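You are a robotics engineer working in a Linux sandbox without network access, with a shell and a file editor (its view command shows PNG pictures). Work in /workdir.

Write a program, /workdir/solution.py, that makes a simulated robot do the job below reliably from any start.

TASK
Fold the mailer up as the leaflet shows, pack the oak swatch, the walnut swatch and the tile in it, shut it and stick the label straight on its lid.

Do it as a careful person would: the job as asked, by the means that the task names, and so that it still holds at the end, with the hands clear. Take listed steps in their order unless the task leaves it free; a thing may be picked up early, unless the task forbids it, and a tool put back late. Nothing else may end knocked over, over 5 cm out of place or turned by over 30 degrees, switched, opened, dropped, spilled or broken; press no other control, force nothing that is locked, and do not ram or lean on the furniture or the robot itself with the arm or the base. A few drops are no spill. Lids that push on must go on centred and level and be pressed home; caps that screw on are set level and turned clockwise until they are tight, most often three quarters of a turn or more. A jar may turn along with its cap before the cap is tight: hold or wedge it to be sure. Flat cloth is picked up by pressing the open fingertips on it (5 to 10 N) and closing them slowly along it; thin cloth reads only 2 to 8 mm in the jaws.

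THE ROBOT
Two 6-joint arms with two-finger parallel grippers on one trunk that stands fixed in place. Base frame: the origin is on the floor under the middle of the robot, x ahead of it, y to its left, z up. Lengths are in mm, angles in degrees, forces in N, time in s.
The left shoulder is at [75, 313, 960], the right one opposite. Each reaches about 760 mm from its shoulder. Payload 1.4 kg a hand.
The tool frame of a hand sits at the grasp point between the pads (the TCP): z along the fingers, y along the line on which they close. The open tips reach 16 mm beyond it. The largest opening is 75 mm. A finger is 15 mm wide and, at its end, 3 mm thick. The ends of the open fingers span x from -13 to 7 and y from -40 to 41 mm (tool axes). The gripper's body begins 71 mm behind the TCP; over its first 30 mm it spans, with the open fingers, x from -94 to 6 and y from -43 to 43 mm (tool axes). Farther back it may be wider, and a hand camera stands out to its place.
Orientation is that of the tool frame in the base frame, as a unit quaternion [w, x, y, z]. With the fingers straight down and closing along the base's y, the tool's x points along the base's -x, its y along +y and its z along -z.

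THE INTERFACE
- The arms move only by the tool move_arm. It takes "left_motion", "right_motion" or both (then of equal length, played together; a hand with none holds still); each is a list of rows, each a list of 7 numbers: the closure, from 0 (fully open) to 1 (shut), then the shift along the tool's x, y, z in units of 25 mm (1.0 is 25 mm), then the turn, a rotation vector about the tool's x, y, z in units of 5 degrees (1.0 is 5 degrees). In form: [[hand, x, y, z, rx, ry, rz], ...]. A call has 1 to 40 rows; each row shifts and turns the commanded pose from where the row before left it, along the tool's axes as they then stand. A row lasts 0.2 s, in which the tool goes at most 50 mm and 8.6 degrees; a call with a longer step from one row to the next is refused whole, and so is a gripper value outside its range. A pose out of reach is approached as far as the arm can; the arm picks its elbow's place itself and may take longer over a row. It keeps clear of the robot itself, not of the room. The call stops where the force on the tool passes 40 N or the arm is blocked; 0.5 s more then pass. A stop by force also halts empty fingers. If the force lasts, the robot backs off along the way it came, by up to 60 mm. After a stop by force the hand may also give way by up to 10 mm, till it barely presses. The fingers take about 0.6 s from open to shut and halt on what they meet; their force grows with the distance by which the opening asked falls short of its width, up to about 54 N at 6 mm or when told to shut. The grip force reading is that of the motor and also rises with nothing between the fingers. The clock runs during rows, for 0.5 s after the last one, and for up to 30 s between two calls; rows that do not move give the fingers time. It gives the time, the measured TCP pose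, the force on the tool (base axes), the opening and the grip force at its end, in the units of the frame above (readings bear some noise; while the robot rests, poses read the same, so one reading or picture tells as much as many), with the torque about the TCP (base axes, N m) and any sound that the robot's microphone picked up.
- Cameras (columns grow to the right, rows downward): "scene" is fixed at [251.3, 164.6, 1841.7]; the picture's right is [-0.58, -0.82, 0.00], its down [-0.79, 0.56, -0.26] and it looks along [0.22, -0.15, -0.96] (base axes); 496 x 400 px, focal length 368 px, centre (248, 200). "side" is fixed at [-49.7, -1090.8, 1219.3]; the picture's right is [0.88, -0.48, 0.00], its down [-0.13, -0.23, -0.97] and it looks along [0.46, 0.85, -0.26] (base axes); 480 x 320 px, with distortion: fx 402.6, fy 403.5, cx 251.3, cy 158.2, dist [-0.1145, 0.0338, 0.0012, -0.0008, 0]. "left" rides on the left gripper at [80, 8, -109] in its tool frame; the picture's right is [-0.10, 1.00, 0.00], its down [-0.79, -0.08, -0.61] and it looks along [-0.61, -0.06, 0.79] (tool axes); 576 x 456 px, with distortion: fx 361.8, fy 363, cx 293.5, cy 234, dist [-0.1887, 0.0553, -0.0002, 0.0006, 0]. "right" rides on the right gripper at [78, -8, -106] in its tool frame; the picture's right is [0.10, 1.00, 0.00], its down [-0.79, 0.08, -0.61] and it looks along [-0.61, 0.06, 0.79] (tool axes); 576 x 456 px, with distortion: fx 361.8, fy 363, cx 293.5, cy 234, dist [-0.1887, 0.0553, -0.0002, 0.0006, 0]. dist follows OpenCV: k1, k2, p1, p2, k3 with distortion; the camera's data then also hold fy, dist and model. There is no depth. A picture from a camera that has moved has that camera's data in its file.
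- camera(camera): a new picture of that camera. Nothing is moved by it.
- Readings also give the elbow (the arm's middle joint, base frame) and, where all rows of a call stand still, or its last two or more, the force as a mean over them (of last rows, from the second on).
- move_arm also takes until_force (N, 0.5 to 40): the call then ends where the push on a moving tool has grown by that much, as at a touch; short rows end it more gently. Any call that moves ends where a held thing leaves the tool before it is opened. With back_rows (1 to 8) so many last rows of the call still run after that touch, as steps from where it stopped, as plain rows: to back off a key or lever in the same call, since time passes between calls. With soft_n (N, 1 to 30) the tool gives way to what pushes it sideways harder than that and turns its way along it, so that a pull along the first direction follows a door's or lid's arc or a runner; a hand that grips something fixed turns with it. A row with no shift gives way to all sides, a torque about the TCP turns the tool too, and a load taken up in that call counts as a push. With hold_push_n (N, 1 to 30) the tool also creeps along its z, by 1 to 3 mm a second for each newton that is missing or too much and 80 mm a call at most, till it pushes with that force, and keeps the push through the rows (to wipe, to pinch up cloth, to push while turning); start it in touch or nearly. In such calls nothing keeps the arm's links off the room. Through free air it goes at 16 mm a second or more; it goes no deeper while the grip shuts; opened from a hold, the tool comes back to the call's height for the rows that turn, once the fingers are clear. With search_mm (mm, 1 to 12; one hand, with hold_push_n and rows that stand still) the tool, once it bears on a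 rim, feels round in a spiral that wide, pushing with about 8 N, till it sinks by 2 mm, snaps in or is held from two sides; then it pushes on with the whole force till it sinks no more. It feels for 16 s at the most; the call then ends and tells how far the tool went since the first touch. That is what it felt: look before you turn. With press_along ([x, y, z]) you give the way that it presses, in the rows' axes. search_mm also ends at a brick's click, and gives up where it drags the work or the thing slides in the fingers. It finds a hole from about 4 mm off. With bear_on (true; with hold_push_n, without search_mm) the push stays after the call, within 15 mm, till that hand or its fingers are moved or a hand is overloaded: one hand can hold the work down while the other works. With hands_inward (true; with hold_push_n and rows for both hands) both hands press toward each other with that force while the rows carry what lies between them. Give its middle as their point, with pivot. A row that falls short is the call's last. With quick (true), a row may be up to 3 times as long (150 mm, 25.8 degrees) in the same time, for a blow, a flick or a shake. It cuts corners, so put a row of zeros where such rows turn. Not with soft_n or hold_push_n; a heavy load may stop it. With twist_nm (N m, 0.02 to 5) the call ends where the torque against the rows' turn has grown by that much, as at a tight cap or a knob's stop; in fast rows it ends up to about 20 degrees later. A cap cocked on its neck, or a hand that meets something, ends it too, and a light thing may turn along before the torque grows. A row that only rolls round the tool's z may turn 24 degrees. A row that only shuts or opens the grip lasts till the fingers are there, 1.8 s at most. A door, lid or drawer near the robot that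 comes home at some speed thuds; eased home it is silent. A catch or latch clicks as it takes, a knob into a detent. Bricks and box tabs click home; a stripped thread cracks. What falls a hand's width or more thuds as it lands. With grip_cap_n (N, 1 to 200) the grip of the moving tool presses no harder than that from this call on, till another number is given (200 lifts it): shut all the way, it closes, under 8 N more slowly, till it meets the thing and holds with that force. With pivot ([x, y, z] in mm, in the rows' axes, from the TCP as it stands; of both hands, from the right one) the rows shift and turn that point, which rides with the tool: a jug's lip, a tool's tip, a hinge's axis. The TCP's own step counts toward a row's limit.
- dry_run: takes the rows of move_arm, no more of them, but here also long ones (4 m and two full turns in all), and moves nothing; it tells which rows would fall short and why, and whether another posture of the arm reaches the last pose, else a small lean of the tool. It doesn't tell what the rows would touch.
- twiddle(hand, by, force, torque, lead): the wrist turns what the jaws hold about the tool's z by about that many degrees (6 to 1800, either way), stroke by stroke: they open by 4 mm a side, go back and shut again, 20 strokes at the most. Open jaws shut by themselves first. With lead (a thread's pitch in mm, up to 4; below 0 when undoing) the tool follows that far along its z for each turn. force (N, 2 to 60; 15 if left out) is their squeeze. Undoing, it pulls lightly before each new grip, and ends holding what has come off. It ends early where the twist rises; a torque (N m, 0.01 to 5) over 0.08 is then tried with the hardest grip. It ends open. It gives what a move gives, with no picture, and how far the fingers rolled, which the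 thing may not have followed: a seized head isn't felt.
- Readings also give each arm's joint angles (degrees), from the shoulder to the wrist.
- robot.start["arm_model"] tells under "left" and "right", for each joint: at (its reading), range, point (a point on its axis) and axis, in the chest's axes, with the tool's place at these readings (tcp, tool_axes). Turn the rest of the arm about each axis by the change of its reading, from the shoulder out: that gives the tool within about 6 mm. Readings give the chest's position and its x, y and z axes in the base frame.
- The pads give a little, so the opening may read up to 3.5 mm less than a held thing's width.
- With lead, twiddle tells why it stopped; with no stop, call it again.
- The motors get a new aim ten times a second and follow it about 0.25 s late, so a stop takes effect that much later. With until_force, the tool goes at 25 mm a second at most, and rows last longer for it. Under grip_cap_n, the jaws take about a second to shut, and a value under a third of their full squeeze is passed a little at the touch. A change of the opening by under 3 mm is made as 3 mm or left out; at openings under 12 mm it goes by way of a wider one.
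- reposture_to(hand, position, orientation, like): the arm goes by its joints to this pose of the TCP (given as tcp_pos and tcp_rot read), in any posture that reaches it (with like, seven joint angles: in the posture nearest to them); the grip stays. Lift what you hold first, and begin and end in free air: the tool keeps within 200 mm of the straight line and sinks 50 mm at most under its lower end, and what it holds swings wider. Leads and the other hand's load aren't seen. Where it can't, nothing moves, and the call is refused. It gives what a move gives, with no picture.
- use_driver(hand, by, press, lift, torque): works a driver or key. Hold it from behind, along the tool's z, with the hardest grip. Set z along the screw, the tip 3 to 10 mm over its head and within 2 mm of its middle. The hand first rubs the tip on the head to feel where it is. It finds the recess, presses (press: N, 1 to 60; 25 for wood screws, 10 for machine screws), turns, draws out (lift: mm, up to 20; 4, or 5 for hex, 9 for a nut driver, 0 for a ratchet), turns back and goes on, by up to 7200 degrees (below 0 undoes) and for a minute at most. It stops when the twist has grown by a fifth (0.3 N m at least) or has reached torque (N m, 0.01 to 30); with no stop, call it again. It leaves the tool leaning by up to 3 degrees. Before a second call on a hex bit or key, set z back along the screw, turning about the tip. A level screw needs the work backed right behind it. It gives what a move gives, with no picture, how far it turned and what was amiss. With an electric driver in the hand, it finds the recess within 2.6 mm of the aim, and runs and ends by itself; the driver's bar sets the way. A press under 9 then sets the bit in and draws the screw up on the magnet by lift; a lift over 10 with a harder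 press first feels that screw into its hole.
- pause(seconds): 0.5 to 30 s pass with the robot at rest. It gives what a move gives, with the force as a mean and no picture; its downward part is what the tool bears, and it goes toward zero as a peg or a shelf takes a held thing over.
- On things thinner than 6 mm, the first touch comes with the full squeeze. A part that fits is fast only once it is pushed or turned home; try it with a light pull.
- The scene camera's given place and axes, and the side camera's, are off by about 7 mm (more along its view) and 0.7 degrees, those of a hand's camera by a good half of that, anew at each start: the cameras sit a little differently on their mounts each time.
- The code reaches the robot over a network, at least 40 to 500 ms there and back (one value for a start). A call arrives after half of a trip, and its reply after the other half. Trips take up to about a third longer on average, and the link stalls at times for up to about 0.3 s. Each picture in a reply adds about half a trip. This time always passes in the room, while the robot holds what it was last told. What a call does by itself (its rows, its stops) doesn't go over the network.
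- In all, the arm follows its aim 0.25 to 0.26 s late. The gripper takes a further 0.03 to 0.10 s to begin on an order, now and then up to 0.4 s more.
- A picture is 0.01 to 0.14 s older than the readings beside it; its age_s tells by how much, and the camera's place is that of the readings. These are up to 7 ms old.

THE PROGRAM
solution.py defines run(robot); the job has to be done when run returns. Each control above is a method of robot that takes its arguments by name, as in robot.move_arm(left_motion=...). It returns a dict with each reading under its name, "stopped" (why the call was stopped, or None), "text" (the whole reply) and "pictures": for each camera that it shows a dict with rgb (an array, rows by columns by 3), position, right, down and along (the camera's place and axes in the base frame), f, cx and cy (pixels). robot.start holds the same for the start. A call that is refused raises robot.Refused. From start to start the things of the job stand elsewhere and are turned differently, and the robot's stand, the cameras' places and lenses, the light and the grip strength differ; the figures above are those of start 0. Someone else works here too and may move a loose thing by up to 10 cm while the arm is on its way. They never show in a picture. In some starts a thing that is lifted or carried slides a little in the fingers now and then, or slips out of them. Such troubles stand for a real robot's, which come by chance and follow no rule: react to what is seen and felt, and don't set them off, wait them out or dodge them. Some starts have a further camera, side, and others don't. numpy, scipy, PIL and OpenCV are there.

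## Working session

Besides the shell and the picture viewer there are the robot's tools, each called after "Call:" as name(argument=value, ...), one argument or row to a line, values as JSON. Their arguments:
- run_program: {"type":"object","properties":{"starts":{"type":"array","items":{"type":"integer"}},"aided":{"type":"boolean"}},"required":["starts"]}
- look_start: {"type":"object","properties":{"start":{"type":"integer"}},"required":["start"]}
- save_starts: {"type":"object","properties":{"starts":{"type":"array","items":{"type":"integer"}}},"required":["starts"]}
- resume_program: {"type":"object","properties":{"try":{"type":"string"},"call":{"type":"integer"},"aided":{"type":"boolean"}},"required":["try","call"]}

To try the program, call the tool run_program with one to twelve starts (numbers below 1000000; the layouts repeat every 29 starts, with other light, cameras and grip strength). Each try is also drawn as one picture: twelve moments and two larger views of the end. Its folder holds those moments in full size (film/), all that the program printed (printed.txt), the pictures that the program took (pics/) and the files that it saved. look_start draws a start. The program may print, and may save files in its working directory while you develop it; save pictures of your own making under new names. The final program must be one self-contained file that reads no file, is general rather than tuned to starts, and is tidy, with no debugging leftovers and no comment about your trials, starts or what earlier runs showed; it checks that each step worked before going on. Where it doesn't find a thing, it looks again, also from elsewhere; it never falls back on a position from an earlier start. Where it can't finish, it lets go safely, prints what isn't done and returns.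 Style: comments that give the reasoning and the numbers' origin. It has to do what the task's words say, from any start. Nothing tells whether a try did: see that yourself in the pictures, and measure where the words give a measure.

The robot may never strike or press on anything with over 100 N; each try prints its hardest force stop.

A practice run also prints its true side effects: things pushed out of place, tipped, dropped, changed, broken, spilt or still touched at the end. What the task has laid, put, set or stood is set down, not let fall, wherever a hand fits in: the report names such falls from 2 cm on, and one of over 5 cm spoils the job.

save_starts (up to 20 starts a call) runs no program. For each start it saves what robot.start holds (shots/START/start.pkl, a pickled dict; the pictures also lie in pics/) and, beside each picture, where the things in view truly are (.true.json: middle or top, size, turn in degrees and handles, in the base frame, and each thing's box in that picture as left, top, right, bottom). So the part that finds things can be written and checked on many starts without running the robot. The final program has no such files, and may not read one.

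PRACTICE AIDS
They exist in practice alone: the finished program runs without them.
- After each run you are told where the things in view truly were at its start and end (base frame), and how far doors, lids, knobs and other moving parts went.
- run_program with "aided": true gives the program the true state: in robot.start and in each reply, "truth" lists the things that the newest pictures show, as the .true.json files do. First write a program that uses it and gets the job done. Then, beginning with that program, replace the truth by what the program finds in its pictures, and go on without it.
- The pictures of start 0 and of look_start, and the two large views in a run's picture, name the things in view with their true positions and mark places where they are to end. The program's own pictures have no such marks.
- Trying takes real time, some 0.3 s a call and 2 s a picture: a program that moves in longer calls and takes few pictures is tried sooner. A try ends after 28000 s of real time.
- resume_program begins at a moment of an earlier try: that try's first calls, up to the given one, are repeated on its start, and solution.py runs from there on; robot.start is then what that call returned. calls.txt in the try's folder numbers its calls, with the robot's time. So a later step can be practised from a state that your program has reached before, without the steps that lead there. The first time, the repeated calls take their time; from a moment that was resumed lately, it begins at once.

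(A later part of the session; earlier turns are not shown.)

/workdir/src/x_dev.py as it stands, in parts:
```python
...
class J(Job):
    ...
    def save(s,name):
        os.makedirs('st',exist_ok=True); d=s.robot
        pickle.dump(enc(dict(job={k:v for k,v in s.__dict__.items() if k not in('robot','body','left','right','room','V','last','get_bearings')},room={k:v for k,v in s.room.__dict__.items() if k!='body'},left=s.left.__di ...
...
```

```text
start 3030: the program ran to its end; ended at 2078 s after 871 calls; force stops 3, the hardest at 40 N; side effects: none; picture: runs/110_start3030/film.png
truly, at the start (base frame, mm): mailer middle [390.0, 67.0, 741.0], turned -92.0 degrees; oak swatch middle [426.0, 479.0, 748.0], turned 147.0 degrees; mailer inside top [394.0, 67.0, 743.0], turned -92.0 degrees; walnut swatch middle [499.0, 364.0, 748.0], turned -135.0 degrees; tile middle [622.0, 300.0, 748.0], turned 101.0 degrees; label middle [560.0, -291.0, 815.0], turned -89.0 degrees; mailer right front ear middle [298.0, -44.0, 741.0], turned to -0.0 degrees (shut 90.0, open 0.0); mailer front wall middle [302.0, 71.0, 741.0], turned to -0.0 degrees (shut 90.0, open 0.0); mailer right outer wall middle [385.0, -58.0, 741.0], turned to -0.0 degrees (shut 90.0, open 0.0); mailer right wall top middle [383.0, -93.0, 741.0], turned to 0.0 degrees (shut 90.0, open 0.0); mailer right inner wall middle [382.0, -127.0, 741.0], turned to 0.0 degrees (shut 90.0, open 0.0); mailer left front ear middle [308.0, 186.0, 741.0], turned to -0.0 degrees (shut 90.0, open 0.0); mailer right back ear middle [472.0, -51.0, 741.0], turned to 0.0 degrees (shut 90.0, open 0.0); mailer left wall top middle [396.0, 227.0, 741.0], turned to 0.0 degrees (shut 90.0, open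 0.0); mailer left inner wall middle [398.0, 261.0, 741.0], turned to 0.0 degrees (shut 90.0, open 0.0); mailer left outer wall middle [395.0, 192.0, 741.0], turned to -0.0 degrees (shut 90.0, open 0.0)
truly, at the end (base frame, mm): mailer middle [406.0, 20.0, 741.0], turned -85.0 degrees; oak swatch middle [403.0, 72.0, 751.0], turned -177.0 degrees; mailer inside top [410.0, 21.0, 743.0], turned -85.0 degrees; walnut swatch middle [414.0, -25.0, 751.0], turned -175.0 degrees; tile middle [408.0, 22.0, 751.0], turned -176.0 degrees; label middle [404.0, 2.0, 804.0], turned -85.0 degrees; mailer left wall top middle [399.0, 110.0, 805.0], turned to 85.6 degrees (shut 90.0, open 0.0); mailer left front ear middle [367.0, 107.0, 772.0], turned to 89.5 degrees (shut 90.0, open 0.0); mailer left outer wall middle [398.0, 113.0, 773.0], turned to 89.6 degrees (shut 90.0, open 0.0); mailer left lid wing middle [400.0, 102.0, 779.0], turned to 90.2 degrees (shut 90.0, open 0.0); mailer left inner wall middle [399.0, 106.0, 774.0], turned to 93.8 degrees (shut 90.0, open 0.0); mailer right wall top middle [414.0, -70.0, 804.0], turned to 91.3 degrees (shut 90.0, open 0.0); mailer left back ear middle [429.0, 113.0, 771.0], turned to 89.5 degrees (shut 90.0, open 0.0); mailer right front ear middle [382.0, -72.0, 772.0], turned to 89.5 degrees (shut 90.0, open 0.0); mailer right outer wall middle [414.0, -73.0, 773.0], turned to 89.6 degrees (shut 90.0, open 0.0); mailer right inner wall middle [413.0, -66.0, 773.0], turned to 88.0 degrees (shut 90.0, open 0.0)
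truly, parts that move: mailer right front ear turns from 90 (shut) to 0 (open) degrees: -0 at the start, -27.9 to 148.7 on the way, 89.5 at the end; mailer front wall turns from 90 (shut) to 0 (open) degrees: -0 at the start, -0 to 146.9 on the way, 89.3 at the end; mailer right outer wall turns from 90 (shut) to 0 (open) degrees: -0 at the start, -5.6 to 90.4 on the way, 89.6 at the end; mailer right wall top turns from 90 (shut) to 0 (open) degrees: 0 at the start, -0.4 to 99.4 on the way, 91.3 at the end; mailer right inner wall turns from 90 (shut) to 0 (open) degrees: 0 at the start, 0 to 101.7 on the way, 88 at the end; mailer left front ear turns from 90 (shut) to 0 (open) degrees: -0 at the start, -27.9 to 149.5 on the way, 89.5 at the end; mailer right back ear turns from 90 (shut) to 0 (open) degrees: 0 at the start, -8.8 to 149.7 on the way, 89.5 at the end; mailer left wall top turns from 90 (shut) to 0 (open) degrees: 0 at the start, -0.4 to 99.2 on the way, 85.6 at the end
The mailer is packed, shut and labelled.

start 3043: the program ran to its end; ended at 2132 s after 924 calls; force stops 1, the hardest at 40 N; side effects: none; picture: runs/110_start3043/film.png
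truly, at the start (base frame, mm): mailer middle [389.0, -92.0, 741.0], turned 65.0 degrees; oak swatch middle [415.0, 200.0, 748.0], turned -157.0 degrees; mailer inside top [386.0, -90.0, 743.0], turned 65.0 degrees; walnut swatch middle [430.0, 313.0, 748.0], turned 47.0 degrees; tile middle [291.0, 223.0, 748.0], turned -26.0 degrees; label middle [340.0, -345.0, 815.0], turned -119.0 degrees; mailer right lid wing middle [275.0, 77.0, 741.0], turned to 0.0 degrees (shut 90.0, open 0.0); mailer right back ear middle [359.0, 49.0, 741.0], turned to 0.0 degrees (shut 90.0, open 0.0); mailer lid middle [231.0, -19.0, 741.0], turned to -0.0 degrees (shut 90.0, open 0.0); mailer back wall middle [309.0, -55.0, 741.0], turned to -0.0 degrees (shut 90.0, open 0.0); mailer left lid wing middle [186.0, -114.0, 741.0], turned to 0.0 degrees (shut 90.0, open 0.0); mailer right wall top middle [457.0, 53.0, 741.0], turned to 0.0 degrees (shut 90.0, open 0.0); mailer right inner wall middle [471.0, 84.0, 741.0], turned to 0.0 degrees (shut 90.0, open 0.0); mailer left back ear middle [262.0, -160.0, 741.0], turned to 0.0 degrees (shut 90.0, open 0.0); mailer right outer wall middle [442.0, 21.0, 741.0], turned to -0.0 degrees (shut 90.0, open 0.0); mailer tuck flap middle [156.0, 16.0, 741.0], turned to -0.0 degrees (shut 90.0, open 0.0)
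truly, at the end (base frame, mm): mailer middle [381.0, 9.0, 741.0], turned -87.0 degrees; oak swatch middle [381.0, 60.0, 751.0], turned -180.0 degrees; mailer inside top [385.0, 9.0, 743.0], turned -87.0 degrees; walnut swatch middle [396.0, -35.0, 751.0], turned 1.0 degrees; tile middle [381.0, 14.0, 751.0], turned 0.0 degrees; label middle [382.0, -14.0, 804.0], turned -86.0 degrees; label feeder middle [381.0, -368.0, 777.0], turned -119.0 degrees; mailer left wall top middle [377.0, 99.0, 805.0], turned to 89.4 degrees (shut 90.0, open 0.0); mailer right wall top middle [385.0, -81.0, 805.0], turned to 89.9 degrees (shut 90.0, open 0.0); mailer left front ear middle [345.0, 98.0, 772.0], turned to 89.5 degrees (shut 90.0, open 0.0); mailer left outer wall middle [377.0, 103.0, 773.0], turned to 89.6 degrees (shut 90.0, open 0.0); mailer left lid wing middle [378.0, 90.0, 779.0], turned to 91.9 degrees (shut 90.0, open 0.0); mailer left inner wall middle [377.0, 95.0, 774.0], turned to 90.0 degrees (shut 90.0, open 0.0); mailer left back ear middle [408.0, 101.0, 771.0], turned to 89.5 degrees (shut 90.0, open 0.0); mailer right front ear middle [354.0, -82.0, 772.0], turned to 89.5 degrees (shut 90.0, open 0.0); mailer right outer wall middle [386.0, -84.0, 773.0], turned to 89.6 degrees (shut 90.0, open 0.0)
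truly, parts that move: mailer right lid wing turns from 90 (shut) to 0 (open) degrees: 0 at the start, -1.9 to 157.4 on the way, 91.7 at the end; mailer right back ear turns from 90 (shut) to 0 (open) degrees: 0 at the start, -15.3 to 147.6 on the way, 89.5 at the end; mailer lid turns from 90 (shut) to 0 (open) degrees: -0 at the start, -85.5 to 91.4 on the way, 91.3 at the end; mailer back wall turns from 90 (shut) to 0 (open) degrees: -0 at the start, -0.1 to 146.1 on the way, 91.1 at the end; mailer left lid wing turns from 90 (shut) to 0 (open) degrees: 0 at the start, -1.7 to 160.3 on the way, 91.9 at the end; mailer right wall top turns from 90 (shut) to 0 (open) degrees: 0 at the start, -0.4 to 99.4 on the way, 89.9 at the end; mailer right inner wall turns from 90 (shut) to 0 (open) degrees: 0 at the start, 0 to 111.4 on the way, 89.4 at the end; mailer left back ear turns from 90 (shut) to 0 (open) degrees: 0 at the start, -26.8 to 148.2 on the way, 89.5 at the end
The mailer is packed, shut and labelled.

start 3046: the program ran to its end; ended at 1940 s after 886 calls; force stops 1, the hardest at 40 N; side effects: none; picture: runs/110_start3046/film.png
truly, at the start (base frame, mm): mailer middle [424.0, -99.0, 741.0], turned -68.0 degrees; oak swatch middle [461.0, 358.0, 748.0], turned -6.0 degrees; mailer inside top [427.0, -98.0, 743.0], turned -68.0 degrees; walnut swatch middle [573.0, 182.0, 748.0], turned -166.0 degrees; tile middle [471.0, 241.0, 748.0], turned 11.0 degrees; label middle [449.0, -402.0, 815.0], turned -83.0 degrees; mailer front wall middle [343.0, -133.0, 741.0], turned to 0.0 degrees (shut 90.0, open 0.0); mailer right front ear middle [387.0, -238.0, 741.0], turned to -0.0 degrees (shut 90.0, open 0.0); mailer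 right outer wall middle [471.0, -215.0, 741.0], turned to -0.0 degrees (shut 90.0, open 0.0); mailer right wall top middle [485.0, -247.0, 741.0], turned to 0.0 degrees (shut 90.0, open 0.0); mailer left front ear middle [300.0, -26.0, 741.0], turned to -0.0 degrees (shut 90.0, open 0.0); mailer right inner wall middle [498.0, -278.0, 741.0], turned to 0.0 degrees (shut 90.0, open 0.0); mailer back wall middle [505.0, -65.0, 741.0], turned to -0.0 degrees (shut 90.0, open 0.0); mailer left outer wall middle [376.0, 16.0, 741.0], turned to -0.0 degrees (shut 90.0, open 0.0); mailer right back ear middle [548.0, -172.0, 741.0], turned to 0.0 degrees (shut 90.0, open 0.0); mailer left wall top middle [363.0, 49.0, 741.0], turned to 0.0 degrees (shut 90.0, open 0.0)
truly, at the end (base frame, mm): mailer middle [398.0, 12.0, 741.0], turned -91.0 degrees; oak swatch middle [398.0, 64.0, 751.0], turned -1.0 degrees; mailer inside top [402.0, 12.0, 743.0], turned -91.0 degrees; walnut swatch middle [401.0, -32.0, 751.0], turned 178.0 degrees; tile middle [402.0, 14.0, 751.0], turned -2.0 degrees; label middle [399.0, -9.0, 804.0], turned -91.0 degrees; mailer left wall top middle [400.0, 102.0, 805.0], turned to 83.8 degrees (shut 90.0, open 0.0); mailer left front ear middle [368.0, 102.0, 772.0], turned to 89.5 degrees (shut 90.0, open 0.0); mailer right wall top middle [397.0, -79.0, 805.0], turned to 83.2 degrees (shut 90.0, open 0.0); mailer left outer wall middle [400.0, 105.0, 773.0], turned to 89.6 degrees (shut 90.0, open 0.0); mailer left inner wall middle [400.0, 98.0, 774.0], turned to 95.5 degrees (shut 90.0, open 0.0); mailer left lid wing middle [400.0, 92.0, 779.0], turned to 93.9 degrees (shut 90.0, open 0.0); mailer left back ear middle [430.0, 101.0, 771.0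], turned to 89.5 degrees (shut 90.0, open 0.0); label feeder middle [496.0, -396.0, 777.0], turned -83.0 degrees; mailer right front ear middle [365.0, -78.0, 772.0], turned to 89.5 degrees (shut 90.0, open 0.0); mailer right outer wall middle [397.0, -82.0, 773.0], turned to 89.6 degrees (shut 90.0, open 0.0)
truly, parts that move: mailer front wall turns from 90 (shut) to 0 (open) degrees: 0 at the start, 0 to 145.7 on the way, 89.2 at the end; mailer right front ear turns from 90 (shut) to 0 (open) degrees: -0 at the start, -25.7 to 149.6 on the way, 89.5 at the end; mailer right outer wall turns from 90 (shut) to 0 (open) degrees: -0 at the start, -7.1 to 90.4 on the way, 89.6 at the end; mailer right wall top turns from 90 (shut) to 0 (open) degrees: 0 at the start, -0.4 to 99.3 on the way, 83.2 at the end; mailer left front ear turns from 90 (shut) to 0 (open) degrees: -0 at the start, -25.7 to 148.9 on the way, 89.5 at the end; mailer right inner wall turns from 90 (shut) to 0 (open) degrees: 0 at the start, 0 to 110.7 on the way, 96.1 at the end; mailer back wall turns from 90 (shut) to 0 (open) degrees: -0 at the start, -0.1 to 144.8 on the way, 91.2 at the end; mailer left outer wall turns from 90 (shut) to 0 (open) degrees: -0 at the start, -7 to 90.4 on the way, 89.6 at the end
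Trying to set the walnut swatch aside: the walnut swatch slipped out of the fingers.
The mailer is packed, shut and labelled.

start 3048: the program ran to its end; ended at 2509 s after 908 calls; force stops 1, the hardest at 40 N; side effects: none; picture: runs/110_start3048/film.png
truly, at the start (base frame, mm): mailer middle [475.0, 72.0, 741.0], turned -113.0 degrees; oak swatch middle [419.0, 481.0, 748.0], turned 9.0 degrees; mailer inside top [478.0, 70.0, 743.0], turned -113.0 degrees; walnut swatch middle [462.0, 373.0, 748.0], turned 73.0 degrees; tile middle [657.0, 247.0, 748.0], turned -176.0 degrees; label middle [528.0, -403.0, 815.0], turned -82.0 degrees; mailer right front ear middle [350.0, 0.0, 741.0], turned to -0.0 degrees (shut 90.0, open 0.0); mailer right inner wall middle [398.0, -107.0, 741.0], turned to 0.0 degrees (shut 90.0, open 0.0); mailer right wall top middle [412.0, -75.0, 741.0], turned to 0.0 degrees (shut 90.0, open 0.0); mailer right outer wall middle [426.0, -43.0, 741.0], turned to -0.0 degrees (shut 90.0, open 0.0); mailer front wall middle [394.0, 106.0, 741.0], turned to 0.0 degrees (shut 90.0, open 0.0); mailer right back ear middle [509.0, -68.0, 741.0], turned to 0.0 degrees (shut 90.0, open 0.0); mailer back wall middle [556.0, 37.0, 741.0], turned to -0.0 degrees (shut 90.0, open 0.0); mailer left front ear middle [440.0, 211.0, 741.0], turned to -0.0 degrees (shut 90.0, open 0.0); mailer right lid wing middle [594.0, -94.0, 741.0], turned to 0.0 degrees (shut 90.0, open 0.0); mailer left outer wall middle [524.0, 187.0, 741.0], turned to -0.0 degrees (shut 90.0, open 0.0)
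truly, at the end (base frame, mm): mailer middle [382.0, 6.0, 741.0], turned -84.0 degrees; oak swatch middle [379.0, 55.0, 751.0], turned 4.0 degrees; mailer inside top [386.0, 6.0, 743.0], turned -84.0 degrees; walnut swatch middle [388.0, -39.0, 751.0], turned 5.0 degrees; tile middle [384.0, 6.0, 751.0], turned -175.0 degrees; label middle [384.0, -12.0, 804.0], turned -84.0 degrees; mailer left wall top middle [372.0, 96.0, 805.0], turned to 81.6 degrees (shut 90.0, open 0.0); mailer right wall top middle [392.0, -84.0, 805.0], turned to 89.5 degrees (shut 90.0, open 0.0); mailer left outer wall middle [372.0, 99.0, 773.0], turned to 89.6 degrees (shut 90.0, open 0.0); mailer left front ear middle [340.0, 92.0, 772.0], turned to 89.5 degrees (shut 90.0, open 0.0); mailer left inner wall middle [372.0, 92.0, 775.0], turned to 97.7 degrees (shut 90.0, open 0.0); mailer left lid wing middle [374.0, 86.0, 779.0], turned to 93.1 degrees (shut 90.0, open 0.0); mailer right front ear middle [361.0, -87.0, 772.0], turned to 89.5 degrees (shut 90.0, open 0.0); mailer left back ear middle [403.0, 99.0, 771.0], turned to 89.5 degrees (shut 90.0, open 0.0); mailer right outer wall middle [393.0, -87.0, 773.0], turned to 89.6 degrees (shut 90.0, open 0.0); mailer right inner wall middle [392.0, -80.0, 774.0], turned to 89.8 degrees (shut 90.0, open 0.0)
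truly, parts that move: mailer right front ear turns from 90 (shut) to 0 (open) degrees: -0 at the start, -23.7 to 149.3 on the way, 89.5 at the end; mailer right inner wall turns from 90 (shut) to 0 (open) degrees: 0 at the start, 0 to 111.6 on the way, 89.8 at the end; mailer right wall top turns from 90 (shut) to 0 (open) degrees: 0 at the start, -0.6 to 99.3 on the way, 89.5 at the end; mailer right outer wall turns from 90 (shut) to 0 (open) degrees: -0 at the start, -5.8 to 90.4 on the way, 89.6 at the end; mailer front wall turns from 90 (shut) to 0 (open) degrees: 0 at the start, 0 to 145 on the way, 89.4 at the end; mailer right back ear turns from 90 (shut) to 0 (open) degrees: 0 at the start, -14.1 to 148.2 on the way, 89.5 at the end; mailer back wall turns from 90 (shut) to 0 (open) degrees: -0 at the start, -0.2 to 145.8 on the way, 91 at the end; mailer left front ear turns from 90 (shut) to 0 (open) degrees: -0 at the start, -23.7 to 149.9 on the way, 89.5 at the end
Trying to set the walnut swatch aside: the walnut swatch has been moved.
The mailer is packed, shut and labelled.
```

```bash
cd /workdir && cmp solution.py runs/110_start3052/solution.py && echo "solution.py is the file that was tried" && cp solution.py good_110.py && awk 'length>120' solution.py | wc -l && grep -c -i -E "truth|pickle|open\(|imwrite" solution.py; python3 -c "
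from PIL import Image
S=[3052,3055,3057,3036,3035,3041,3030,3043,3046,3048]
M=Image.new('RGB',(5*380,2*300))
for i,s in enumerate(S):
    M.paste(Image.open('runs/110_start%d/film.png'%s).crop((707,600,1212,1000)).resize((380,300)),(i%5*380,i//5*300))
M.save('/tmp/ends.png')"
```

```text
solution.py is the file that was tried
0
0
```

View /tmp/ends.png

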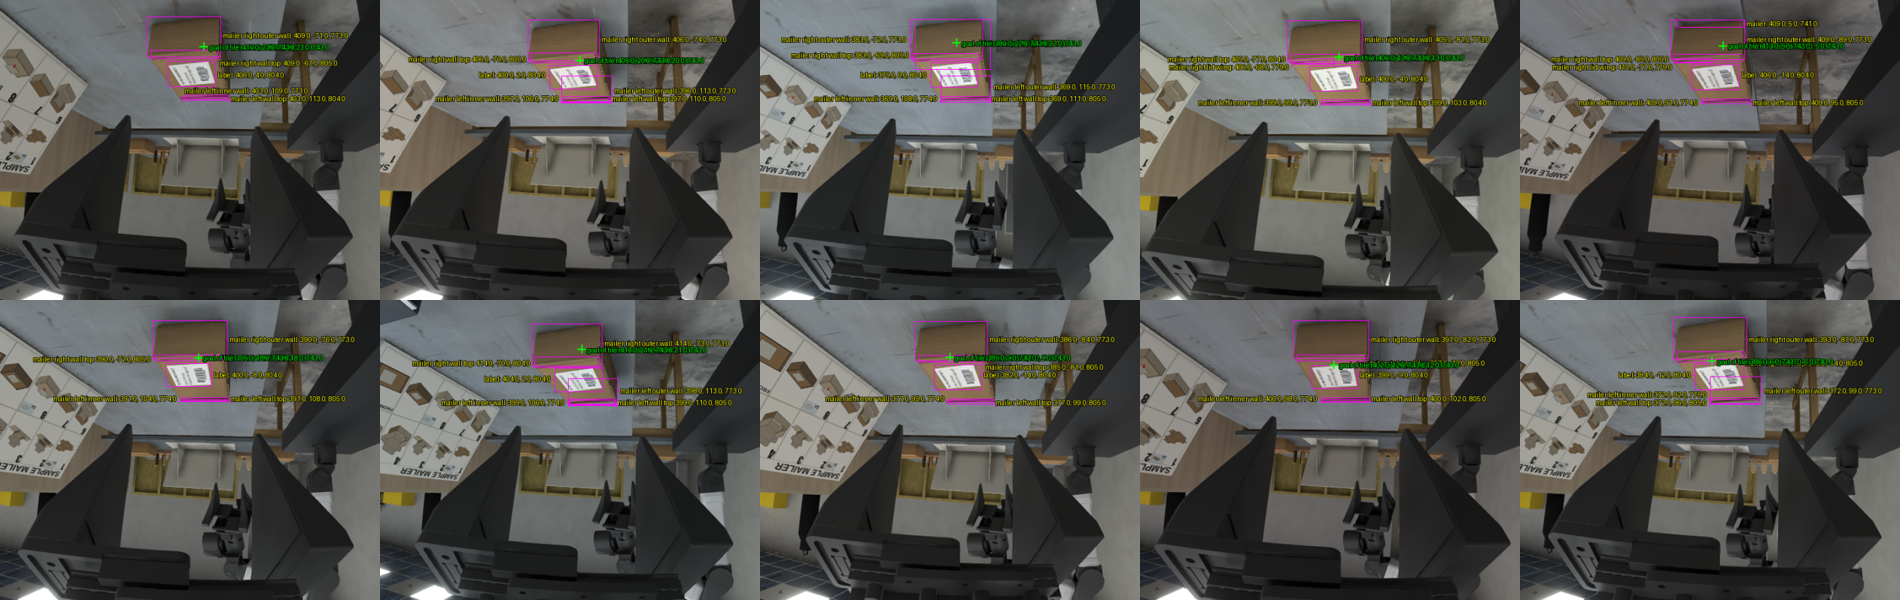

